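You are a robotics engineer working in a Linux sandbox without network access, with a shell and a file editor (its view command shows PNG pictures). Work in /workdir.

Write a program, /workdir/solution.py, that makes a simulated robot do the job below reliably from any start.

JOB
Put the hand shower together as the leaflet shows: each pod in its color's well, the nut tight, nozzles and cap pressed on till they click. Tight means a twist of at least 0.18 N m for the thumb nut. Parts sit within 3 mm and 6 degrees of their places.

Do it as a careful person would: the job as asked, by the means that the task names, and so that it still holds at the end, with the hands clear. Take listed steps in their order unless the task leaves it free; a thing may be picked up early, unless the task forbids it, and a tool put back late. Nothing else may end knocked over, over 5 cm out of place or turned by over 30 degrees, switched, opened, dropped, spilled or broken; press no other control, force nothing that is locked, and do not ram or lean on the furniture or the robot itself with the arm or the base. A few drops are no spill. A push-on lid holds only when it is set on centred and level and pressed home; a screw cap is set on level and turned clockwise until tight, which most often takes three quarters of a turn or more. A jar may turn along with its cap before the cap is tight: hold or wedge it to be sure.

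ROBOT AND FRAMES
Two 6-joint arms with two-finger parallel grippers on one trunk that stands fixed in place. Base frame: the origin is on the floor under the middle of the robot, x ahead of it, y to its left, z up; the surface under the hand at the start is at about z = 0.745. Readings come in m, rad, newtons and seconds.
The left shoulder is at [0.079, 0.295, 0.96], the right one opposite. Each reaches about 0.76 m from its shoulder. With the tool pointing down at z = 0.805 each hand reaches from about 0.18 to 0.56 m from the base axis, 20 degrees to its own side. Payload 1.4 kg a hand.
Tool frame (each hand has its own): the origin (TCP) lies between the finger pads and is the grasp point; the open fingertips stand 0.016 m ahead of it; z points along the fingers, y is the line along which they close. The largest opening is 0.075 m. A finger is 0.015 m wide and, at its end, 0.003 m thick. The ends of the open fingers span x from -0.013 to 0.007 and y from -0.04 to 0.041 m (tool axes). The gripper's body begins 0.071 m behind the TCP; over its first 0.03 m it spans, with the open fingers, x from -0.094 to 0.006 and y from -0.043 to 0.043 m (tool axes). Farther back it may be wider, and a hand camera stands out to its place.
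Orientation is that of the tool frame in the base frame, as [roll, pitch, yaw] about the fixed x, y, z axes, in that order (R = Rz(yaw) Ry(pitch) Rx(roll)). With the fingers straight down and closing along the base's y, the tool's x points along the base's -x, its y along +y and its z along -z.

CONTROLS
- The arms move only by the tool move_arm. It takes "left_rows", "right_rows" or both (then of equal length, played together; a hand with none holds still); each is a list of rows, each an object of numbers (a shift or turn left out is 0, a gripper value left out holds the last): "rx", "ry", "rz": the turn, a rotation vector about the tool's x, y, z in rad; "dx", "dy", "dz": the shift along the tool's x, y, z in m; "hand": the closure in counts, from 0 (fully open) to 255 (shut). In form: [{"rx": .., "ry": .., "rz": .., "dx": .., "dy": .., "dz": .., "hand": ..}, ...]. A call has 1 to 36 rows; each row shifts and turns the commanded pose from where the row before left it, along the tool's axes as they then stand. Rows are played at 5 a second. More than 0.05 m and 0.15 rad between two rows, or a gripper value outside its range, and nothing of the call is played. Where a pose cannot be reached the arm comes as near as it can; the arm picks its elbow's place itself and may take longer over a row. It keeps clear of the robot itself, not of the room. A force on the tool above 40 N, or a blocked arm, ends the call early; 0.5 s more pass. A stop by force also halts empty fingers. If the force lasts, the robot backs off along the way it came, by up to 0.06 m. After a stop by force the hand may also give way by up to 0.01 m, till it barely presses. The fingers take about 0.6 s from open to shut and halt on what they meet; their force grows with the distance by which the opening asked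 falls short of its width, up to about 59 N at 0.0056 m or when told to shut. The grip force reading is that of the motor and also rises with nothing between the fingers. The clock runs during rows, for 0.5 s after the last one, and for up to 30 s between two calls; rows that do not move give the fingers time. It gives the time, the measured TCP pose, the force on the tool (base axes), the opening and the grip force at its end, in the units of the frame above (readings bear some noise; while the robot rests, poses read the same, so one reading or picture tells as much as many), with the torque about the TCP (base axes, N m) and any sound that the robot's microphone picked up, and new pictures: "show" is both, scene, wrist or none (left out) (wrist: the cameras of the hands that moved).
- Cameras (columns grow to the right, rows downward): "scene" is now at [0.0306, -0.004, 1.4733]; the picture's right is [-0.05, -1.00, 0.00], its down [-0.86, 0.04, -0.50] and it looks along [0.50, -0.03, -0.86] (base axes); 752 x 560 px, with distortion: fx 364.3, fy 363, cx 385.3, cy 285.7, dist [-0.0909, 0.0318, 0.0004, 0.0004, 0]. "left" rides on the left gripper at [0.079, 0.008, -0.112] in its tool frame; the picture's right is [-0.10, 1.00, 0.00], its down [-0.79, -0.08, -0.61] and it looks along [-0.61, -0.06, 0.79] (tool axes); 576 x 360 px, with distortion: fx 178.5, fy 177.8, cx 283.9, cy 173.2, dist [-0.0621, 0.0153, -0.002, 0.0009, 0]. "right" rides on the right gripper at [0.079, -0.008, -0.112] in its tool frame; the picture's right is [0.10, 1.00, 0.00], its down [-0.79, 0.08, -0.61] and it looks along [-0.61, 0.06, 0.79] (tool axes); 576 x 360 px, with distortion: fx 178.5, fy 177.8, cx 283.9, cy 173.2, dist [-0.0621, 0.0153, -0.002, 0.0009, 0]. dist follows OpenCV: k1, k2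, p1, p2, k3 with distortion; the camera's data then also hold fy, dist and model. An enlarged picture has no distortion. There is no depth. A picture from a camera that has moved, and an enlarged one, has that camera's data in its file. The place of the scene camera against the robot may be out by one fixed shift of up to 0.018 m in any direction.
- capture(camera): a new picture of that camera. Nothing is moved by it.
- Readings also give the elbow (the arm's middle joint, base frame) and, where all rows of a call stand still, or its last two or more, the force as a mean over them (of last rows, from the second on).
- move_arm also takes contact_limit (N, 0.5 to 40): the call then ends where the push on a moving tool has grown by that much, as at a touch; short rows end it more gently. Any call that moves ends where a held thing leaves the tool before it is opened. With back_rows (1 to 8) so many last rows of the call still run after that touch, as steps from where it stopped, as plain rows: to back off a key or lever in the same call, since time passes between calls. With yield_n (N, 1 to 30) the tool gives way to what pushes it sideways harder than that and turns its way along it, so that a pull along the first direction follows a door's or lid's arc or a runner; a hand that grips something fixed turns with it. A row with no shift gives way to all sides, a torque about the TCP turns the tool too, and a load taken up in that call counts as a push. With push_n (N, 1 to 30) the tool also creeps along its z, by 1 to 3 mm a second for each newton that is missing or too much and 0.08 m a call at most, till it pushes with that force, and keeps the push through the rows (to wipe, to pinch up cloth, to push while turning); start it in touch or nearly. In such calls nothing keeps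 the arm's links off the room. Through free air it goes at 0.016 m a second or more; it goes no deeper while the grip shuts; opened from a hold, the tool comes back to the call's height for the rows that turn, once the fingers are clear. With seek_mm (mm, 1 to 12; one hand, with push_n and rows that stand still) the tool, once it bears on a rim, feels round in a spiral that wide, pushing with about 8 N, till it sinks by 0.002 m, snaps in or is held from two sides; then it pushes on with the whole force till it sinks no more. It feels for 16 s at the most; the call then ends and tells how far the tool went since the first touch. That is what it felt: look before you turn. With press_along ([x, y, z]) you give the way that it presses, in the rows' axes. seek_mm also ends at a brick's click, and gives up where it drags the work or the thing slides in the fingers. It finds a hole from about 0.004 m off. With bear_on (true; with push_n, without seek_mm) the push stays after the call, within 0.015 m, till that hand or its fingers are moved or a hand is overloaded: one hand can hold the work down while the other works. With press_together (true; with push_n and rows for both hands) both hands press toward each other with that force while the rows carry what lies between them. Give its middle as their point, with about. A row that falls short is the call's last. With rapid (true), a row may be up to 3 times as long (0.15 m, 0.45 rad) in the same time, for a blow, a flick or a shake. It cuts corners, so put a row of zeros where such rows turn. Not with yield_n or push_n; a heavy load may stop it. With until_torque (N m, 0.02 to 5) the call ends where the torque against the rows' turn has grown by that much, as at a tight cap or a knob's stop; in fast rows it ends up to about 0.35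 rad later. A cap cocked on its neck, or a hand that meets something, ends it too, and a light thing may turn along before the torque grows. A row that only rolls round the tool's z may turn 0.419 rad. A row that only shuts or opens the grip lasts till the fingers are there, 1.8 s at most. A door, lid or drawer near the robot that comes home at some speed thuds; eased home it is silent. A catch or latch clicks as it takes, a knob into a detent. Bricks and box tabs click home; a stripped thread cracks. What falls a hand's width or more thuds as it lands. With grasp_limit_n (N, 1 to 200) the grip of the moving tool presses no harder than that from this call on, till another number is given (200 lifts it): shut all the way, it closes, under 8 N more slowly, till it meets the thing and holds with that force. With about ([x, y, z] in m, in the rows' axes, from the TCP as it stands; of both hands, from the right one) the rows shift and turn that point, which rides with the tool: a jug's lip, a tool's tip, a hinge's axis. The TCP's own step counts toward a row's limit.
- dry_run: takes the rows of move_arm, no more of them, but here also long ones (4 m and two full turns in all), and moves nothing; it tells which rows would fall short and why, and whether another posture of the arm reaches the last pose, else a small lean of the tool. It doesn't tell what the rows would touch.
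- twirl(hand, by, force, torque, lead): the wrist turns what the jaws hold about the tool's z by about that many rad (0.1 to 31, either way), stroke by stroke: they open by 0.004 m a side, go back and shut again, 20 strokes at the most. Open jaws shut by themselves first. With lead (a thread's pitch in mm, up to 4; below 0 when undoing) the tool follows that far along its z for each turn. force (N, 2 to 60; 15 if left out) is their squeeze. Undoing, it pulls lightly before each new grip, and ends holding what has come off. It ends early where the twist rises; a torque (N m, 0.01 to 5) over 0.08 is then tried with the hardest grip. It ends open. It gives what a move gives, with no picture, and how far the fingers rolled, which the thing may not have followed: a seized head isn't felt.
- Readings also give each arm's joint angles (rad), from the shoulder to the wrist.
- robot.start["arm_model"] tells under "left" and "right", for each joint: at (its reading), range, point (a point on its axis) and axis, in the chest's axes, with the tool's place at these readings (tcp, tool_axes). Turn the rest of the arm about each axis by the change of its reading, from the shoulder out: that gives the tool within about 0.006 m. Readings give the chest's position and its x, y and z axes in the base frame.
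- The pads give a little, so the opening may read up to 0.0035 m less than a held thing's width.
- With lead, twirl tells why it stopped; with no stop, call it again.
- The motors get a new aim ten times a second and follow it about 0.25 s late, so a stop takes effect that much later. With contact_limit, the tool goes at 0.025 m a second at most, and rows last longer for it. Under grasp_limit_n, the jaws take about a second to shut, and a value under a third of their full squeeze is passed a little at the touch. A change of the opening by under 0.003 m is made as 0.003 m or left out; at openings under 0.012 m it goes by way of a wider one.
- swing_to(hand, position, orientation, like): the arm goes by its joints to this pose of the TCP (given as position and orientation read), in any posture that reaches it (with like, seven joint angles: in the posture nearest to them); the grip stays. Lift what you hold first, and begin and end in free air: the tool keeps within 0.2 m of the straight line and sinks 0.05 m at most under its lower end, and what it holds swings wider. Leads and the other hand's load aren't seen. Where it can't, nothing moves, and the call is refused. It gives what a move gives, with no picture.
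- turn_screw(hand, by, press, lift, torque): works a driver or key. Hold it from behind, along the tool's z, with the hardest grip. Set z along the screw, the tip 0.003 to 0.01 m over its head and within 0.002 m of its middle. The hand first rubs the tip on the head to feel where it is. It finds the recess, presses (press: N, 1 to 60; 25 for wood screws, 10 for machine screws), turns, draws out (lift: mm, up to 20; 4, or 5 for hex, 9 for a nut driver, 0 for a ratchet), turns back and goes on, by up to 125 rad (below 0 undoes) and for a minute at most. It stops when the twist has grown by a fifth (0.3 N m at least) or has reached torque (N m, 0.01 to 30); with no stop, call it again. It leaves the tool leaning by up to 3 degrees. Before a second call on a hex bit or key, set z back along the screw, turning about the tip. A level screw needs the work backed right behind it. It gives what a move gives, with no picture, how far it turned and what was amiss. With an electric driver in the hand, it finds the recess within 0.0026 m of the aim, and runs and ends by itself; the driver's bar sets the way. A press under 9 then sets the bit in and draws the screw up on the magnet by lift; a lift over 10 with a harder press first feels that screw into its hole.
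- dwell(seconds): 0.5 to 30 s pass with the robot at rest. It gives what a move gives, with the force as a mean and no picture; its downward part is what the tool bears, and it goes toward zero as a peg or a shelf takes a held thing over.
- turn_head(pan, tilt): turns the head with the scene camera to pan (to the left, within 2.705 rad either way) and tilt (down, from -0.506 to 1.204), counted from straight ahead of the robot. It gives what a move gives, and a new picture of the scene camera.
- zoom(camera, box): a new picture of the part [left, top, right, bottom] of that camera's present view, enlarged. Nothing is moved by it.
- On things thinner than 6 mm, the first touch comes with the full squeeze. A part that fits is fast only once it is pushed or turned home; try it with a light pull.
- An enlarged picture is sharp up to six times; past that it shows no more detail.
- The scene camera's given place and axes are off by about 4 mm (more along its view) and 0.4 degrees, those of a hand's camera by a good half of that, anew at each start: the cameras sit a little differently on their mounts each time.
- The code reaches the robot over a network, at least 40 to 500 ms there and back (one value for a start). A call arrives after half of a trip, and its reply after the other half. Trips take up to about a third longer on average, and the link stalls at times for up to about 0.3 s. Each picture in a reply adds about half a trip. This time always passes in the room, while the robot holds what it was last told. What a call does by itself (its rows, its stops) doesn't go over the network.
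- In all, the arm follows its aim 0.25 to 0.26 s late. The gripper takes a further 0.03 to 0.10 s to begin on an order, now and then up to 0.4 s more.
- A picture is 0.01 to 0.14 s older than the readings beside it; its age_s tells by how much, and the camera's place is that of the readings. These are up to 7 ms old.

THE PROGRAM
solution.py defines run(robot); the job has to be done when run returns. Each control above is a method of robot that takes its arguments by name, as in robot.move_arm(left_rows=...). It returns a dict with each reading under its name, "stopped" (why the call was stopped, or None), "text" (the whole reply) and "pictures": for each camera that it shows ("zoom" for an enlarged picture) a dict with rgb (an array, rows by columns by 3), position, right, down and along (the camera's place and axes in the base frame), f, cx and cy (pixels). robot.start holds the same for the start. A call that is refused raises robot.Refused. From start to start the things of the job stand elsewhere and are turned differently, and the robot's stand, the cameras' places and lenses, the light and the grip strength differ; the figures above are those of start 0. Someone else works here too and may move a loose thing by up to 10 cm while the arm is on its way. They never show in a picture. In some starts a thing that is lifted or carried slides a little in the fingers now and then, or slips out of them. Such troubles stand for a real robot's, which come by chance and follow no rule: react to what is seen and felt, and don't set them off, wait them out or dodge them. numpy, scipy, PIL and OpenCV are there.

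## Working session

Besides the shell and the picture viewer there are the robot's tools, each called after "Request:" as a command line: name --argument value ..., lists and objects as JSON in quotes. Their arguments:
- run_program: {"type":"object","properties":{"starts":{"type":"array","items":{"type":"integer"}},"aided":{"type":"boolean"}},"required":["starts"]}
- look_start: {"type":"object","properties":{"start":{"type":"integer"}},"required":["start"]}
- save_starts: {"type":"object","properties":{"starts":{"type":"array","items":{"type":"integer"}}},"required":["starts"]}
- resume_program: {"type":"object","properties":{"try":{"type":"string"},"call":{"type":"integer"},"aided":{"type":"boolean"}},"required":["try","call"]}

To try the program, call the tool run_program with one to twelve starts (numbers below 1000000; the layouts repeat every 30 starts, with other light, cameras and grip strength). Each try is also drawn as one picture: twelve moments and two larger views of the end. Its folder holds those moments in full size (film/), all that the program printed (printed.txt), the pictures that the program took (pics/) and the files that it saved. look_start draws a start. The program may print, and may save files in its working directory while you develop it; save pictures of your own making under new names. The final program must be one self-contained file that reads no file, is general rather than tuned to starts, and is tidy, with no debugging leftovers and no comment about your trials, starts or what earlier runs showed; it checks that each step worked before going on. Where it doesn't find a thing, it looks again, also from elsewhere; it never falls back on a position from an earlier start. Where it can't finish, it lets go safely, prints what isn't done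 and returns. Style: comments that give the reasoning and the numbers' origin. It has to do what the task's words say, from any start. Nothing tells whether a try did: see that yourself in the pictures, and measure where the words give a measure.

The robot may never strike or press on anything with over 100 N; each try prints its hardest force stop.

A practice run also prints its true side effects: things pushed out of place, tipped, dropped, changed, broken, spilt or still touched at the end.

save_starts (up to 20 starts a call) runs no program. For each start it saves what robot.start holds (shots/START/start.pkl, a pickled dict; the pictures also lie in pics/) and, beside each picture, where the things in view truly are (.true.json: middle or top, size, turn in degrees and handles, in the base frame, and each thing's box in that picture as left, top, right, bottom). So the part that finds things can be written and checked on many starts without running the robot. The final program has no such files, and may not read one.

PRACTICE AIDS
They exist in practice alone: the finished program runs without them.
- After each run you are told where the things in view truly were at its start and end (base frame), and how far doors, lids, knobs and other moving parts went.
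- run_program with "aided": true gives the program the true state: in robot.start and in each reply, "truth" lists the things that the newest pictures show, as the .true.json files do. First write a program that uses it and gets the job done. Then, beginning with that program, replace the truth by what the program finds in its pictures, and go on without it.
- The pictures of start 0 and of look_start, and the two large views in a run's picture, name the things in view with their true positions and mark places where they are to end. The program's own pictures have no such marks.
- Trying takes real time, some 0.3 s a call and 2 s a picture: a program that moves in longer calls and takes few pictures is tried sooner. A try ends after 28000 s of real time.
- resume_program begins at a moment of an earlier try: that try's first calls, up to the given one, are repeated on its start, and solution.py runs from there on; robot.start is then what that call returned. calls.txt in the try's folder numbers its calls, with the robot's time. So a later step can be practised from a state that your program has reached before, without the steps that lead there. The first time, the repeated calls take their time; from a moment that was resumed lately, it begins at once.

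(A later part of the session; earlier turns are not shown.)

```bash
cd /workdir && cat parts/30_vision.py parts/35_overview.py
```

```text
# ---------------------------------------------------------------- fitting shapes to pictures

@dataclass
class Match:
    """Result of a fit: the unknowns, their covariance, and the share of edges that were found."""
    x: np.ndarray
    cov: np.ndarray
    quality: float
    count: int


class Lens:
    """A camera's place (as given) and its projection."""

    def __init__(self, data):
        axes = np.c_[data['right'], data['down'], data['along']]
        self.pose = frame(data['position'], Rotation.from_matrix(axes).as_matrix())
        self.focal = np.array([data['f'], data.get('fy', data['f'])])
        self.centre = np.array([data['cx'], data['cy']])
        self.bend = np.array(data.get('dist', np.zeros(5)))[:2]
        self.size = np.array(data['rgb'].shape[1::-1])

    def project(self, points):
        """Pixels of points given in the camera's frame."""
        flat = points[..., :2] / np.maximum(points[..., 2:], 0.01)
        spread = np.minimum((flat * flat).sum(-1, keepdims=True), 4)
        return self.centre + flat * self.focal * (1 + spread * (self.bend[0] + self.bend[1] * spread))

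    def inside(self, pixels, border=3):
        return ((pixels > border) & (pixels < self.size - 1 - border)).all(-1)

    def box(self, points):
        """Zoom box round points (camera frame): the picture's shape, six times at the most."""
        pixels = self.project(points)
        low, high = pixels.min(0), pixels.max(0)
        size = self.size * np.clip(((high - low) / self.size).max(), 1 / 6, 0.98)
        corner = np.clip((low + high - size) / 2, 0, self.size - size)
        return [float(value) for value in (*corner, *(corner + size))]


class Picture(Lens):
    """A picture with its edge maps."""

    def __init__(self, data):
        super().__init__(data)
        self.rgb = np.asarray(data['rgb'], np.float32)
        smooth = cv2.GaussianBlur(self.rgb, (0, 0), 1.0)
        self.slopes = [cv2.Sobel(smooth, cv2.CV_32F, 1 - axis, axis, scale=1 / 8) for axis in (0, 1)]
        xx, yy, xy = ((self.slopes[a] * self.slopes[b]).sum(2) for a, b in ((0, 0), (1, 1), (0, 1)))
        # Most pixels show flat surfaces, so the typical slope measures the grain.
        self.faint = max(1.5, 2.2 * float(np.sqrt(np.percentile(xx + yy, 40))))
        # Edge direction as a doubled angle; its length saturates at 1 for clear edges.
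        self.grain = np.dstack([xx - yy, 2 * xy]) / (xx + yy + (1.5 * self.faint) ** 2)[..., None]

    @staticmethod
    def sample(image, pixels):
        pixels = pixels.astype(np.float32).reshape(len(pixels), -1, 2)
        return cv2.remap(image, pixels[..., 0], pixels[..., 1], cv2.INTER_LINEAR,
                         borderMode=cv2.BORDER_REPLICATE)

    def tint(self, pose, radii, height):
        """The typical colour on level circles (mm) round a pose given in the camera's frame."""
        circle = ray(np.arange(24) * np.pi / 12).T
        points = np.array([(*radius * point, height) for radius in radii for point in circle]) * MM
        return np.median(self.sample(self.rgb, self.project(apply(pose, points)))[:, 0], axis=0) + 5

    def has_colour(self, pose, kind):
        """Whether a part's top has its kind's colour; the table beside it takes out the light's."""
        radius, height = kind.shape.rim()
        seen = (self.tint(pose, (radius - 3, radius - 1.5), height)
                / self.tint(pose, (radius + 16, radius + 22), height / 2))
        due = np.array(kind.colour)
        vivid = norm(due / due.mean() - 1)
        # Glare pales a colour by up to a half. Brightness varies more; it only tells greys apart.
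        return (norm(seen / seen.mean() - due / due.mean()) < 0.15 + 0.5 * vivid
                and abs(np.log(seen.mean() / due.mean())) < 0.55 + vivid)

    def trace(self, pose, points, directions):
        """Pixels of edge points and the edges' normals in the picture."""
        pixels = self.project(apply(pose, points))
        tangent = self.project(apply(pose, points + 0.1 * MM * directions)) - pixels
        tangent /= np.linalg.norm(tangent, axis=1, keepdims=True) + 1e-12
        return pixels, np.c_[tangent[:, 1], -tangent[:, 0]]

    def shifts(self, pixels, normals, reach, blind, count):
        """The shifts of up to `reach` pixels under which most edges line up, with their scores."""
        doubled = np.c_[normals[:, 0] ** 2 - normals[:, 1] ** 2, 2 * normals[:, 0] * normals[:, 1]]
        cells = np.round(pixels).astype(int)
        low, high = cells.min(0), cells.max(0) + 1
        template = np.zeros((high[1] - low[1], high[0] - low[0], 2), np.float32)
        np.add.at(template, (cells[:, 1] - low[1], cells[:, 0] - low[0]), doubled / len(cells))
        first, last = np.maximum(low - reach, 0), np.minimum(high + reach, self.size)
        part = np.s_[first[1]:last[1], first[0]:last[0]]
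        border = np.c_[first - low + reach, high + reach - last]
        window = np.pad(self.grain[part] * (1 - blind[part][..., None]), (*border[::-1], (0, 0)))
        score = cv2.GaussianBlur(cv2.matchTemplate(window, template, cv2.TM_CCORR), (0, 0), 1.0)
        rows, columns = np.nonzero(score >= cv2.dilate(score, np.ones((7, 7))))
        best = np.argsort(-score[rows, columns])[:count]
        return [(score[rows[i], columns[i]], np.array([columns[i], rows[i]]) - reach) for i in best]

    def nearest_edges(self, pixels, normals, reach):
        """Offset along each normal to the likeliest edge within `reach`, and its clearness (0..1)."""
        steps = np.arange(-reach - 0.5, reach + 0.6, 0.5)
        line = pixels[:, None] + steps[:, None] * normals[:, None]
        across, down = (self.sample(slope, line) for slope in self.slopes)
        nx, ny = normals[:, 0, None, None], normals[:, 1, None, None]
        slope = np.linalg.norm(across * nx + down * ny, axis=2)
        askew = np.linalg.norm(across * ny - down * nx, axis=2)
        clear = slope ** 2 / (slope ** 2 + 3 * askew ** 2 + self.faint ** 2)
        peak = (slope[:, 1:-1] >= slope[:, :-2]) & (slope[:, 1:-1] > slope[:, 2:])
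        merit = peak * (clear * slope ** 0.25 * np.exp(-(steps / reach) ** 2))[:, 1:-1]
        row, best = np.arange(len(pixels)), merit.argmax(1) + 1
        before, top, after = slope[row, best - 1], slope[row, best], slope[row, best + 1]
        between = 0.25 * (before - after) / np.minimum(before - 2 * top + after, -1e-6)
        return steps[best] + between.clip(-0.5, 0.5), clear[row, best] * (merit.max(1) > 0)

    def fit(self, shape, pose_of, cov, hidden=None, blind=None, starts=3, hops=()):
        """Fit a shape to the picture.

        pose_of(x) is the shape's pose in the camera's frame for the unknowns x, which are
        expected near 0 with covariance `cov`. hidden(pose, points) tells which edge points other
        things cover; `blind` marks pixels whose edges belong to other things. The fit is begun
        from the best `starts` places of a coarse search, and again at `hops` from its result.
        """
        prior = np.linalg.inv(cov)
        sigma = np.sqrt(np.diag(cov))
        blind = np.zeros(self.size[::-1], np.float32) if blind is None else blind

        def edges(x, border=3):
            pose = pose_of(x)
            points, directions = shape.edges(inverse(pose)[:3, 3])
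            pixels, normals = self.trace(pose, points, directions)
            keep = self.inside(pixels, border)
            if hidden is not None:
                keep &= ~hidden(pose, points)
            return points[keep], pixels[keep], normals[keep]

        def motion(x, points):
            """How the pixels move with each unknown: points x 2 x unknowns."""
            here = self.project(apply(pose_of(x), points))
            return np.dstack([self.project(apply(pose_of(x + step), points)) - here
                              for step in np.diag(sigma * 0.01)]) / (sigma * 0.01)

        def refine(x):
            for reach in (5, 3.5, 2.5, 2):
                points, pixels, normals = edges(x)
                if len(points) < 12:
                    return Match(x, cov, 0.0, 0)
                offset, clear = self.nearest_edges(pixels, normals, reach)
                usable = self.sample(blind, pixels + offset[:, None] * normals)[:, 0] < 0.5
                rates = np.einsum('pk,pku->pu', normals, motion(x, points))
                step = np.zeros(len(x))
                for _ in range(4):
                    miss = offset - rates @ step
                    # Neighbouring edge points err alike, so each counts as if good to 1.3 px only.
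                    weight = usable * clear / (1 + (miss / (0.35 * reach)) ** 2) ** 2 / 1.3 ** 2
                    normal = prior + (rates.T * weight) @ rates
                    step = np.linalg.solve(normal, (rates.T * weight) @ offset - prior @ x)
                x = x + step
            found = (usable * clear * np.exp(-(miss / 1.2) ** 2)).sum()
            return Match(x, np.linalg.inv(normal), found / max(usable.sum(), 12), int(usable.sum()))

        def merit(match):
            return match.quality - 0.003 * match.x @ prior @ match.x

        zero = np.zeros(len(cov))
        points, pixels, normals = edges(zero)
        if len(points) < 12:
            return Match(zero, cov, 0.0, 0)
        # Coarse search: over shifts in the picture, at several distances from the camera.
        middle = points.mean(0, keepdims=True)
        moves = motion(zero, middle)[0]
        depth = np.array([norm(apply(pose_of(step), middle)) - norm(apply(pose_of(zero), middle))
                          for step in np.diag(sigma * 0.01)]) / (sigma * 0.01)
        view = np.vstack([moves, depth])
        spread = view @ cov @ view.T
        gain = cov @ view.T @ np.linalg.inv(spread)
        reach = int(np.clip(3.5 * np.sqrt(np.linalg.eigvalsh(spread[:2, :2]).max()), 4, 130))
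        depth_step = 3.0 * norm(apply(pose_of(zero), middle)) / np.ptp(pixels, axis=0).max() * 1.5
        layers = int(min(3, round(2.5 * np.sqrt(spread[2, 2]) / depth_step)))
        guesses = []
        for distance in depth_step * np.arange(-layers, layers + 1):
            _, pixels, normals = edges(gain @ (0, 0, distance))
            if len(pixels) >= 12:
                for score, shift in self.shifts(pixels, normals, reach, blind, starts):
                    guess = gain @ (*shift, distance)
                    guesses.append((score - 0.004 * guess @ prior @ guess, guess))
        guesses.sort(key=lambda item: -item[0])
        best = max((refine(guess) for _, guess in guesses[:starts]), key=merit)
        return max([best] + [refine(best.x + hop) for hop in hops], key=merit)


# ---------------------------------------------------------------- finding things on the table

class Overview(Picture):
    """Pictures taken from one place, redrawn as if the camera looked straight down.

    A pixel is a millimetre of the table, and level circles are round wherever they lie.
    """
    NEAR_RIGHT, FAR_LEFT = np.array([0.15, -0.7]), np.array([0.95, 0.7])     # beyond all reach

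    def __init__(self, shots, correction=np.eye(4)):
        lenses = [Lens(shot) for shot in shots]
        self.eye = (correction @ lenses[0].pose)[:3, 3]
        rows, columns = np.round((self.FAR_LEFT - self.NEAR_RIGHT) / MM).astype(int)
        ground = self.place(np.dstack(np.meshgrid(np.arange(columns), np.arange(rows))))
        ground = np.dstack([ground, np.full((rows, columns), TABLE)])
        rgb, cover = np.zeros((rows, columns, 3), np.float32), np.zeros((rows, columns, 1), np.float32)
        for shot, lens in zip(shots, lenses):
            pixels = lens.project(apply(inverse(correction @ lens.pose), ground)).astype(np.float32)
            weight = np.minimum(pixels, lens.size - 1 - pixels).min(2, keepdims=True).clip(0, 10)
            rgb += weight * cv2.remap(shot['rgb'], pixels, None, cv2.INTER_LINEAR)
            cover += weight
        cy, cx = (self.FAR_LEFT - self.eye[:2]) / MM
        super().__init__(dict(rgb=rgb / np.maximum(cover, 1e-6), position=self.eye, cx=cx, cy=cy,
                              right=(0, -1, 0), down=(-1, 0, 0), along=(0, 0, -1),
                              f=(self.eye[2] - TABLE) / MM))

    def place(self, pixels, height=0.0):
        """The places (x, y) of what is seen at these pixels, if it is `height` above the table."""
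        on_table = self.FAR_LEFT - np.asarray(pixels)[..., ::-1] * MM
        return on_table + (self.eye[:2] - on_table) * height / (self.eye[2] - TABLE)

    def rounds(self, radius, height, count):
        """The places where a level circle (mm) is likeliest to lie."""
        radius = radius / (1 - height * MM / (self.eye[2] - TABLE))
        x, y = np.meshgrid(*[np.arange(-int(radius) - 4, int(radius) + 5)] * 2)
        band = np.exp(-((np.hypot(x, y) - radius) / (1 + radius / 50)) ** 2)
        doubled = ray(2 * np.arctan2(y, x)) * band / band.sum()
        score = sum(cv2.filter2D(self.grain[..., i], -1, doubled[i]) for i in (0, 1))
        rows, columns = np.nonzero((score >= cv2.dilate(score, np.ones((15, 15)))) & (score > 0.15))
        best = np.argsort(-score[rows, columns])[:count]
        return self.place(np.c_[columns[best], rows[best]], height * MM)

    def best_yaw(self, part):
        """The yaw at which most of the picture's edges run along a part's."""
        edges = part.shape.edges(UP)

        def agreement(yaw):
            pixels, normals = self.trace(inverse(self.pose) @ standing(part.xy, yaw), *edges)
            return self.nearest_edges(pixels, normals, 2)[1].sum()

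        return max(np.arange(0, 360 / part.kind.symmetry, 2.5) * DEG, key=agreement)

    def candidates(self, kind, shape):
        """Parts of a kind that may be standing in the picture, each with how well it fits."""
        to_camera = inverse(self.pose)
        for xy in self.rounds(*shape.rim(), 6 if kind.radius > 20 else 40):
            part = Part(kind, xy, shape=shape)
            if kind is not SHOWER and not self.has_colour(to_camera @ part.pose, kind):
                continue
            if kind.symmetry:
                part.yaw = self.best_yaw(part)

            def pose_of(x, part=part):
                # The camera's height is not exact either: things seem nearer or farther than they are.
                farther = x[3] * (part.pose[:3, 3] - self.eye)
                return to_camera @ shifted(standing(part.xy + x[:2], part.yaw + x[2]), farther)

            match = self.fit(shape, pose_of, np.diag([1.5 * MM, 1.5 * MM, 2 * DEG, 0.012]) ** 2, starts=1)
            part.xy, part.yaw = part.xy + match.x[:2], part.yaw + match.x[2]
            if match.quality > 0.36:
                yield match.quality, part

    def find(self, kinds, body_shape):
        """The body and parts of these kinds; of two that claim one place the better fit wins."""
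        wanted, found = [SHOWER, *kinds], []
        claims = [claim for kind in dict.fromkeys(wanted)
                  for claim in self.candidates(kind, body_shape if kind is SHOWER else kind.shape)]
        # Large parts go first, because small circles are found on them too.
        for _, part in sorted(claims, key=lambda claim: (claim[1].kind.radius < 20, -claim[0])):
            if part.kind in wanted and all(norm(part.xy - other.xy) / MM > other.kind.radius + 4
                                           for other in found):
                wanted.remove(part.kind)
                found.append(part)
        return found

    def ground(self, parts):
        """A map of the distance to the table's edge, and tubes for the unknown things on it."""
        def disc(radius):
            return cv2.getStructuringElement(cv2.MORPH_ELLIPSE, (2 * radius + 1,) * 2)

        # Bare table is smooth: soft shadows and grain stay under 2 % from pixel to pixel.
        sharp, soft = (cv2.GaussianBlur(self.rgb, (0, 0), blur) + 20 for blur in (1.2, 3))
        rough = (np.abs(sharp / soft - 1).max(2) > 0.02).astype(np.uint8)
        count, patch = cv2.connectedComponents(1 - cv2.dilate(rough, disc(3)))
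        places = self.place(np.dstack(np.meshgrid(*map(np.arange, self.size))))
        ahead = (np.abs(places - (0.48, 0)) < (0.1, 0.3)).all(2)
        table = np.bincount(patch[ahead], minlength=count) > 3000
        table[0] = False
        bare = cv2.dilate(table[patch].astype(np.uint8), disc(6))
        top = cv2.fillConvexPoly(np.zeros_like(bare), cv2.convexHull(cv2.findNonZero(bare)), 1)
        unknown = top * (1 - bare)
        for part in parts:
            for x, y, _, radius, height in part.tubes():
                skin = [(*(x, y) + (radius + 12 * MM) * ray(angle), z)
                        for angle in np.arange(12) * np.pi / 6 for z in (TABLE, height)]
                outline = self.project(apply(inverse(self.pose), skin)).astype(np.int32)
                cv2.fillConvexPoly(unknown, cv2.convexHull(outline), 0)
        depth = cv2.distanceTransform(cv2.morphologyEx(unknown, cv2.MORPH_OPEN, disc(8)), cv2.DIST_L2, 5)
        # Their heights are not seen. They are taken to rise as steeply as the leaflet, to its height.
        cells = np.s_[::16, ::16]
        inside = depth[cells] > 3
        tops = TABLE + np.minimum(0.04 + 2.5 * depth[cells][inside] * MM, 0.27)
        others = np.c_[places[cells][inside], np.tile((0, 10 * MM), (len(tops), 1)), tops]
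        return cv2.distanceTransform(top, cv2.DIST_L2, 5) * MM, others

    def well_colours(self, body):
        """The kind of pod that belongs in each of the body's wells."""
        poses = [inverse(self.pose) @ body.pose @ frame((*well * MM, 0)) for well in WELLS]
        seen = np.log([self.tint(pose, (15.8, 16.4), WELL_TOP) for pose in poses])
        return min(itertools.permutations(PODS),
                   key=lambda pods: np.var(seen - np.log([pod.colour for pod in pods]), axis=0).sum())
```

```bash
cd /workdir && cat parts/40_arm.py
```

```text
# ---------------------------------------------------------------- the arms

class Chain:
    """Kinematics of one arm, for many poses at once."""
    JOINTS = [0, 1, 3, 4, 5, 6]   # the third of the seven readings is no joint

    def __init__(self, start, side):
        model = start['arm_model'][side]
        chest = frame(start['chest position'], np.transpose(start['chest axes']))
        self.at, self.limits, point, axis = (np.array(model[key], float)[self.JOINTS]
                                             for key in ('at', 'range', 'point', 'axis'))
        # The elbow is straight at 0.24 rad; near there a millimetre swings the joints wildly.
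        self.limits[2, 0] = 0.45
        self.point = apply(chest, point)
        self.axis = axis @ chest[:3, :3].T / np.linalg.norm(axis, axis=1, keepdims=True)
        axes = Rotation.from_matrix(np.transpose(model['tool_axes'])).as_matrix()
        self.tool = chest @ frame(model['tcp'], axes)
        self.hub = self.point[0, :2]

    def forward(self, q):
        """Tool poses (n x 4 x 4) and Jacobians (n x 6 x 6) for joint angles (n x 6)."""
        q = np.atleast_2d(q)
        steps = np.tile(np.eye(4), (len(q), 6, 1, 1))
        turns = turn(((q - self.at)[..., None] * self.axis).reshape(-1, 3)).reshape(-1, 6, 3, 3)
        steps[..., :3, :3] = turns
        steps[..., :3, 3] = self.point - np.einsum('njab,jb->nja', turns, self.point)
        for joint in range(1, 6):
            steps[:, joint] = steps[:, joint - 1] @ steps[:, joint]
        axes = np.einsum('njab,jb->nja', steps[..., :3, :3], self.axis)
        points = np.einsum('njab,jb->nja', steps[..., :3, :3], self.point) + steps[..., :3, 3]
        poses = steps[:, 5] @ self.tool
        moves = np.cross(axes, poses[:, None, :3, 3] - points)
        return poses, np.concatenate([moves, axes], 2).transpose(0, 2, 1)

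    def solve(self, poses):
        """Joint angles for poses, and the room (rad) to a limit; below 0, how far each falls short."""
        poses = np.reshape(poses, (-1, 4, 4))
        # Begin from the start's posture, elbow up and hand down, swung round toward the pose.
        q = np.tile(self.at, (len(poses), 1))
        out = poses[:, :2, 3] - self.hub
        swing = np.arctan2(out[:, 1], out[:, 0]) - bearing(self.point[3, :2] - self.hub)
        q[:, 0] += wrap(swing) * self.axis[0, 2]
        q[:, 5] = 0
        for steps_left in range(25, -1, -1):
            now, jacobians = self.forward(q)
            miss = np.c_[poses[:, :3, 3] - now[:, :3, 3],
                         turn_vector(poses[:, :3, :3] @ now[:, :3, :3].transpose(0, 2, 1))]
            if np.abs(miss).max() < 1e-6 or not steps_left:
                break
            across = jacobians.transpose(0, 2, 1)
            step = np.linalg.solve(across @ jacobians + 1e-5 * np.eye(6), across @ miss[..., None])
            step = step[..., 0] / np.maximum(1, np.abs(step).max(1) / 0.5)
            q = np.clip(q + step, *self.limits.T)
        room = np.minimum(q - self.limits[:, 0], self.limits[:, 1] - q).min(1)
        short = np.abs(miss).max(1)
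        return q, np.where(short < 1e-4, room, -short)


class Arm:
    """Moves one arm exactly, in spite of its soft joints and their friction.

    A joint rests until its aim is more than its `play` ahead of it, and then trails by that much.
    So every path is sent with each joint's play added in the direction in which it has to turn.
    """
    # Aim minus reading (rad) while a joint turns forward and backward; medians of many moves.
    PLAY = np.array([(5, 22, 8, 13, 11, 12), (-3, -28, -16, -10, -11, -11)]) * 1e-3
    STIFFNESS = np.array([80, 80, 80, 10, 10, 10.0])     # N m / rad; measured by pressing
    SLUGGISH = np.array([0, 0, 0, 0.45, 0.45, 0.45])     # rows by which the soft joints trail the rest

    def __init__(self, robot, side):
        self.robot, self.side = robot, side
        self.chain = Chain(robot.start, side)
        self.read(robot.start)
        self.aim = self.q.copy()
        self.clicked = False

    def read(self, reply):
        self.reply = reply
        self.width = reply[self.side + '_width']
        self.force = np.array(reply[self.side + '_force'])
        self.twist = reply[self.side + '_wrist_torque'][2]
        self.pose = frame(reply[self.side + '_position'],
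                          Rotation.from_euler('xyz', reply[self.side + '_orientation']).as_matrix())
        # The pose reads finer than the joint angles do, so it corrects them.
        q = np.array(reply[self.side + '_joint angles'])[Chain.JOINTS]
        (model,), (self.jacobian,) = self.chain.forward(q)
        miss = np.r_[self.pose[:3, 3] - model[:3, 3],
                     turn_vector(self.pose[:3, :3] @ model[:3, :3].T) / 2]
        self.q = q + np.linalg.lstsq(self.jacobian, miss, rcond=1e-3)[0]

    def rates(self, point):
        """How a point that rides with the tool (tool frame) moves with each joint."""
        lever = self.pose[:3, :3] @ point
        return self.jacobian[:3] + np.cross(self.jacobian[3:].T, lever).T

    def send(self, aims, rest=0, hand=None, **options):
        """Play joint aims as rows, one each, and then `rest` rows that stand still."""
        poses = self.chain.forward(np.vstack([self.aim, aims]))[0]
        rows = []
        for before, after in zip(poses, poses[1:]):
            step = inverse(before) @ after
            shift, spin = step[:3, 3], turn_vector(step[:3, :3])
            pieces = int(max(norm(shift) / 0.049, norm(spin) / 0.148)) + 1
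            for piece in range(pieces):
                along = turn(-spin * piece / pieces) @ shift / pieces
                rows.append(dict(zip(('dx', 'dy', 'dz', 'rx', 'ry', 'rz'),
                                     map(float, (*along, *spin / pieces)))))
        rows += [{} for _ in range(rest)]
        if hand is not None:
            rows[0]['hand'] = hand
        self.aim = np.atleast_2d(aims)[-1].copy()
        for first in range(0, len(rows), 36):
            self.read(self.robot.move_arm(**{self.side + '_rows': rows[first:first + 36]}, **options))
            self.clicked |= any(word in str(self.reply.get('heard')) for word in ('snap', 'click'))
            stopped = self.reply['stopped']
            if stopped:
                self.anchor()
                raise Stopped(stopped)

    def anchor(self):
        """A stop of either arm changes the robot's aims; a swing on the spot makes one known again."""
        self.aim = self.q
        with contextlib.suppress(self.robot.Refused):
            self.read(self.robot.swing_to(
                hand=self.side, position=self.pose[:3, 3].tolist(), like=self.reply[self.side + '_joint angles'],
                orientation=Rotation.from_matrix(self.pose[:3, :3]).as_euler('xyz').tolist()))

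    def leads(self, path):
        """The aims that make the joints follow a path."""
        aims, at, lead = [], self.q, np.clip(self.aim - self.q, *self.PLAY[::-1])
        for q in path:
            turning = np.abs(q - at) > 1e-3
            lead = np.where(turning, np.where(q > at, *self.PLAY), lead)
            at = np.where(turning, q, at)
            aims.append(at + lead)
        speed = np.gradient([self.q, *path, path[-1]], axis=0)[1:-1]
        speed[-1] = 0
        return aims + speed * self.SLUGGISH

    def follow(self, path, settle=True, push=0.0, **options):
        """Follow a path of joint angles, pushing down with `push` (N) if something bears the hand.

        Settling aims at the middle of each joint's play in the end, so that none creeps on.
        """
        aims = self.leads(path) - push * self.chain.forward(path)[1][:, 2] / self.STIFFNESS
        tail = [aims[-1], aims[-1], path[-1] + self.PLAY.mean(0)] if settle else []
        self.send([*aims, *tail], **options)

    def between(self, start, end, pace=1.0):
        """A path straight through the joints' space that starts and ends softly.

        At pace 1 its fastest row is as long as a row may be.
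        """
        first, last = self.chain.forward([start, end])[0]
        length = max(norm(last[:3, 3] - first[:3, 3]) / 0.045,
                     norm(turn_vector(last[:3, :3] @ first[:3, :3].T)) / 0.14)
        count = int(np.pi / 2 * length / pace) + 1
        share = (1 - np.cos(np.arange(1, count + 1) * np.pi / count)) / 2
        return start + share[:, None] * (end - start)

    def reach(self, poses):
        q, room = self.chain.solve(poses)
        if room.min() < -4 * MM:
            raise Trouble(f'the {self.side} arm cannot reach that far')
        return q

    def straight(self, goals, step):
        """A path along straight lines from pose to pose, in rows of about `step`."""
        poses = []
        for start, end in zip([self.pose, *goals], goals):
            shift = end[:3, 3] - start[:3, 3]
            spin = turn_vector(end[:3, :3] @ start[:3, :3].T)
            count = int(max(norm(shift) / step, norm(spin) / 0.1)) + 1
            poses += [nudged(start, np.r_[shift, spin] * row / count) for row in range(1, count + 1)]
        return self.reach(poses)

    def relax(self):
        """Aim at where the joints are, so that the hand pushes on nothing."""
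        self.send([self.q + self.PLAY.mean(0)])
```

```bash
cd /workdir && cat parts/50_hand.py parts/60_table.py
```

```text
# ---------------------------------------------------------------- a hand and its camera

def backed(poses, rise):
    """Tool poses drawn back along the fingers until they are `rise` higher."""
    along = poses[..., :3, 2]
    return shifted(poses, along * rise / along[..., 2:])


class Hand(Arm):
    """An arm with its gripper and camera.

    The tool truly lies some millimetres and degrees from where it is read, and the scene camera,
    which gives the parts' places, has errors of its own. All of that is kept as the hand's error,
    and is estimated from how standing things look to the hand's camera.
    """
    TIP = np.array([1, 0, 15.5]) * MM    # between the fingertips, in the tool frame
    PADS = frame((1 * MM, 0, 10 * MM))   # where the pads bear on a part
    WIDEST = 75 * MM
    FOUND, SURE = 0.3, 0.42              # shares of a shape's edges that make a fit credible

    def __init__(self, robot, side):
        super().__init__(robot, side)
        self.lens = Lens(robot.start['pictures'][side])
        self.mount = self.given_mount = inverse(self.pose) @ self.lens.pose
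        self.calibrated = False
        self.error = np.zeros(6)         # shift; turn about the arm's cross and long axes and about z
        self.doubt = np.diag([12 * MM, 12 * MM, 5 * MM, 3 * DEG, 3 * DEG, 3 * DEG]) ** 2
        self.looked_from, self.looked_under = self.q, self.force
        self.held = None
        self.grip = np.eye(4)            # pose of the held part in the tool frame

    def truly(self, pose, error):
        out = ray(bearing(pose[:2, 3] - self.chain.hub))
        spin = np.r_[error[3] * np.array([-out[1], out[0]]) + error[4] * out, error[5]]
        # The turn arises in the wrist, 0.2 m up the tool; the shift is that of an upright tool.
        return nudged(pose, np.r_[error[:3] + np.cross(spin, 0.2 * (pose[:3, 2] + UP)), spin])

    @property
    def hub(self):
        return self.chain.hub + self.error[:2]

    @property
    def true(self):
        return self.truly(self.pose, self.error)

    def asked(self, poses):
        """What the readings have to say for the tool to be truly at these poses."""
        poses = np.reshape(poses, (-1, 4, 4))
        rough = [self.truly(pose, -self.error) for pose in poses]
        return np.array([pose @ inverse(self.truly(pose, self.error)) for pose in rough]) @ poses

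    @property
    def carried(self):
        """Pose of the held part."""
        return self.true @ self.grip

    def skin(self, opening):
        """Points over the hand and what it holds, in the tool frame."""
        points = Fingers(opening).skin(self.mount)
        return np.vstack([points, apply(self.grip, self.held.shape.skin())]) if self.held else points

    # -- moving

    def move(self, *goals, step=8 * MM, **options):
        """Go to true poses, one after the other, along straight lines."""
        self.follow(self.straight(self.asked(goals), step), **options)

    def can_reach(self, poses):
        return self.chain.solve(self.asked(poses))[1] > 0.03

    def raised(self, pose, rise):
        """A true pose lifted, and drawn in as far as the shorter reach up there demands."""
        inward = np.r_[ray(bearing(self.hub - pose[:2, 3])), 0]
        poses = [shifted(pose, UP * rise + inward * pull) for pull in np.arange(0, 0.2, 0.01)]
        return poses[np.argmax(self.can_reach(poses))]

    def lift(self, rise):
        self.move(self.raised(self.true, rise), step=12 * MM)

    def descend(self, above, goal, misses):
        """Come down to a pose, aiming off by the `misses` of earlier tries, and add this one's.

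        A short correction would drown in the joints' friction, so each try comes from `above`.
        """
        bias = sum((miss / (count + 1.5) for count, miss in enumerate(misses)), np.zeros(3))
        self.move(above, shifted(goal, bias.clip(-4 * MM, 4 * MM)), step=7 * MM)
        misses.append(goal[:3, 3] - self.true[:3, 3])

    def wrist_turn(self, shift, point, roll=0.0):
        """The turn of the wrist's joints that shifts a point of the tool along the table."""
        rates = self.rates(point)[:2]
        return np.r_[0, 0, 0, np.linalg.solve(rates[:, 3:5], shift - roll * rates[:, 5]), roll]

    def inch(self, shift, point):
        """Shift a point that rides with the tool along the table, to about half a millimetre.

        The big joints stick and then jump by millimetres, so the two wrist joints do it alone.
        A dying shake leaves them in the middle of their play.
        """
        middle = self.q + self.wrist_turn(shift, point) + self.PLAY.mean(0)
        shake = np.linspace(32e-3, 7e-3, 11) * (-1) ** np.arange(11)
        self.send([*middle + np.outer(shake, (0, 0, 0, 1, 1, 0)), middle], rest=1)

    def drift(self, point):
        """How far a point of the tool moves along the table for each unit that a dip lowers it."""
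        rate = self.rates(point)[:, 1]
        return rate[:2] / -rate[2]

    def dip(self, depth, point):
        """Lower a point by the shoulder alone: however it sticks, the point keeps to a known line."""
        aim = self.aim.copy()
        aim[1] = self.q[1] + depth / -self.rates(point)[2, 1] + self.PLAY[0, 1]
        self.send(np.linspace(self.aim, aim, 6)[1:], rest=2)

    def stir(self, shift, point, radius, wiggle=0.0):
        """Work a part that rests on a rim toward its hole, which seems to be `shift` away.

        The wrist's aim spirals round that place. Friction lets the part trail the aim as on a
        leash, so it is first drawn to the middle and then swept round it. Meanwhile it is rolled
        to and fro by `wiggle`.
        """
        middle = self.aim + self.wrist_turn(shift, point)
        self.send([middle + self.wrist_turn(radius * (0.5 + row / 40) * ray(row * np.pi / 4), point,
                                            wiggle * np.sin(row * np.pi / 5))
                   for row in range(21)] + [middle], rest=1)

    def press(self, force):
        """Push straight down with `force` (N): each joint is aimed beyond where it is by its load."""
        bend = self.jacobian[2] * -force / self.STIFFNESS
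        half = np.ptp(self.PLAY, axis=0) / 2
        aim = self.q + bend + self.PLAY.mean(0) + half * np.tanh(bend / half)
        self.send(np.linspace(self.aim, aim, 4)[1:], rest=2)

    def open(self, opening):
        counts = int(np.clip(round(255 * (1 - opening / self.WIDEST)), 0, 255))
        self.send([self.aim], hand=counts, grasp_limit_n=200)

    def shut(self):
        # Enough to press a nozzle home by friction, which takes 14 N.
        self.send([self.aim], hand=255, grasp_limit_n=40)

    def spans(self, kind):
        """Whether the opening is that of a kind of part; the pads give by up to 3.5 mm."""
        return abs(self.width / MM - kind.width) < 5

    # -- seeing

    def mistrust(self, aside, up, angle):
        self.doubt = self.doubt + np.diag([aside, aside, up, angle, angle, angle]) ** 2

    def look(self, points):
        """An enlarged picture round some points (base frame)."""
        # The errors change with posture and load, and a little with every move (the gears' backlash).
        moved = min(1.0, norm((self.q - self.looked_from)[1:5]))
        load = abs(self.force[2] - self.looked_under[2])
        self.mistrust((0.2 + 5 * moved) * MM, (0.3 + 3.5 * moved + 0.4 * load) * MM,
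                      (0.05 + 0.7 * moved + 0.04 * load) * DEG)
        self.looked_from, self.looked_under = self.q, self.force
        box = self.lens.box(apply(inverse(self.true @ self.mount), points))
        picture = Picture(self.robot.zoom(camera=self.side, box=box)['pictures']['zoom'])
        self.pose = picture.pose @ inverse(self.given_mount)
        return picture

    def calibrate(self):
        """Find how the camera sits on its mount from how it sees the open fingers."""
        self.open(self.WIDEST)
        outline = Fingers(self.width).outline()
        picture = self.look(apply(self.true, outline.lines.reshape(-1, 3) * MM * (1, 1.1, 1)))
        match = picture.fit(outline, lambda x: inverse(nudged(self.mount, x)),
                            np.diag([2.5 * MM] * 3 + [0.25 * DEG] * 3) ** 2)
        if match.quality > self.FOUND:
            self.mount, self.calibrated = nudged(self.mount, match.x), True

    def screens(self, picture, with_held):
        """What the fingers and the held part hide: as a test for edge points and as a mask."""
        solids = [(Fingers(self.width), np.eye(4))]
        if with_held and self.held:
            solids.append((self.held.shape, self.grip))

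        def hidden(pose, points):
            covered = np.zeros(len(points), bool)
            for solid, place in solids:
                from_camera = inverse(place) @ self.mount
                covered |= solid.hides(from_camera[:3, 3], apply(from_camera @ pose, points))
            return covered

        columns, rows = np.meshgrid(*(np.arange(1.5, size, 4) for size in picture.size))
        rays = (np.c_[columns.ravel(), rows.ravel()] - picture.centre) / picture.focal
        mask = hidden(np.eye(4), 0.5 * np.c_[rays, np.ones(len(rays))]).reshape(rows.shape)
        mask = cv2.dilate(mask.astype(np.float32), np.ones((3, 3)))
        return hidden, cv2.resize(mask, tuple(picture.size))

    def measure(self, picture, part):
        """Fit a standing part: corrects its place and this hand's errors. Tells if it was found."""
        cov = np.zeros((9, 9))
        cov[:3, :3] = np.diag([part.doubt, part.doubt, 3 * DEG]) ** 2
        cov[3:, 3:] = self.doubt

        def pose_of(x):
            camera = self.truly(self.pose, self.error + x[3:]) @ self.mount
            return inverse(camera) @ standing(part.xy + x[:2], part.yaw + x[2])

        # Work on the body can turn it by several degrees, which the coarse search does not cover.
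        hops = np.outer((-10, -5, 5, 10), np.eye(9)[2]) * DEG if part.kind.symmetry else ()
        match = picture.fit(part.shape, pose_of, cov, *self.screens(picture, with_held=True), hops=hops)
        if match.quality < self.FOUND:
            return False
        part.xy, part.yaw, part.doubt = part.xy + match.x[:2], part.yaw + match.x[2], 1.5 * MM
        self.error, self.doubt = self.error + match.x[3:], match.cov[3:, 3:]
        return True

    def feel(self, picture, doubt):
        """Fit the held part: corrects how it sits in the fingers. Tells if it was found."""
        screens = self.screens(picture, with_held=False)

        def search(doubt, swivel=0.0):
            # The pads centre the part and square it; it can slide and swivel between them.
            def grip(x):
                return nudged(self.PADS, x + (0, 0, 0, 0, swivel, 0)) @ inverse(self.PADS) @ self.grip

            cov = np.diag([doubt, 0.3 * doubt, doubt, 3 * doubt, 20 * doubt, 10 * doubt]) ** 2
            match = picture.fit(self.held.shape, lambda x: inverse(self.mount) @ grip(x), cov, *screens)
            return match.quality, grip(match.x)

        quality, grip = search(doubt)
        if quality < self.SURE:
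            wide = max((search(4 * MM, swivel * DEG) for swivel in range(-60, 61, 12)),
                       key=lambda found: found[0])
            if wide[0] > max(self.SURE, quality + 0.1):
                quality, grip = wide
        if quality > self.FOUND:
            self.grip = grip
        return quality > self.FOUND

    def inspect(self, picture, body, seat, rest):
        """Fit a part in its seat among the `rest`: its rise and turn there, or None if it is not seen."""
        to_camera = inverse(self.true @ self.mount)
        to_body = inverse(to_camera @ body.pose)
        behind_fingers, blind = self.screens(picture, with_held=False)

        def hidden(pose, points):
            return behind_fingers(pose, points) | rest.hides(to_body[:3, 3], apply(to_body @ pose, points))

        match = picture.fit(seat.kind.shape,
                            lambda x: to_camera @ nudged(seat.pose(body), np.r_[x[:3], 0, 0, x[3]]),
                            np.diag([0.4 * MM, 0.4 * MM, 3 * MM, 3 * DEG]) ** 2, hidden, blind)
        return match.x[2:] if match.quality > self.FOUND else None


# ---------------------------------------------------------------- what stands on the table

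class Table:
    """The parts, the things that are none of our business, and the free room between them."""

    def __init__(self):
        self.body = None
        self.loose = []
        self.others = np.zeros((0, 5))
        self.inland = None       # map of the distance to the table's edge

    def tubes(self, without=()):
        """Everything in the way as upright tubes: x, y, inner and outer radius, top (m)."""
        return np.vstack([self.others] + [part.tubes() for part in (self.body, *self.loose)
                                          if part and part not in without])

    def clearance(self, poses, skin, without=()):
        """For each tool pose, the least distance between the skin's points and anything standing."""
        tubes = self.tubes(without)
        extent = np.linalg.norm(skin, axis=1).max() + 0.04
        gaps = []
        for pose in np.reshape(poses, (-1, 4, 4)):
            near = tubes[np.linalg.norm(tubes[:, :2] - pose[:2, 3], axis=1) < extent + tubes[:, 3]]
            points = apply(pose, skin)[:, None]
            radius = np.linalg.norm(points[..., :2] - near[:, :2], axis=2)
            aside = np.maximum(radius - near[:, 3], near[:, 2] - radius)
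            gaps.append(np.maximum(aside, points[..., 2] - near[:, 4]).min(initial=0.04))
        return np.array(gaps)

    def margin(self, points):
        """How far points (x, y) are from the table's edge."""
        cells = ((Overview.FAR_LEFT - points) / MM).astype(int)
        return self.inland[tuple(cells.clip(0, np.array(self.inland.shape) - 1).T)]
```

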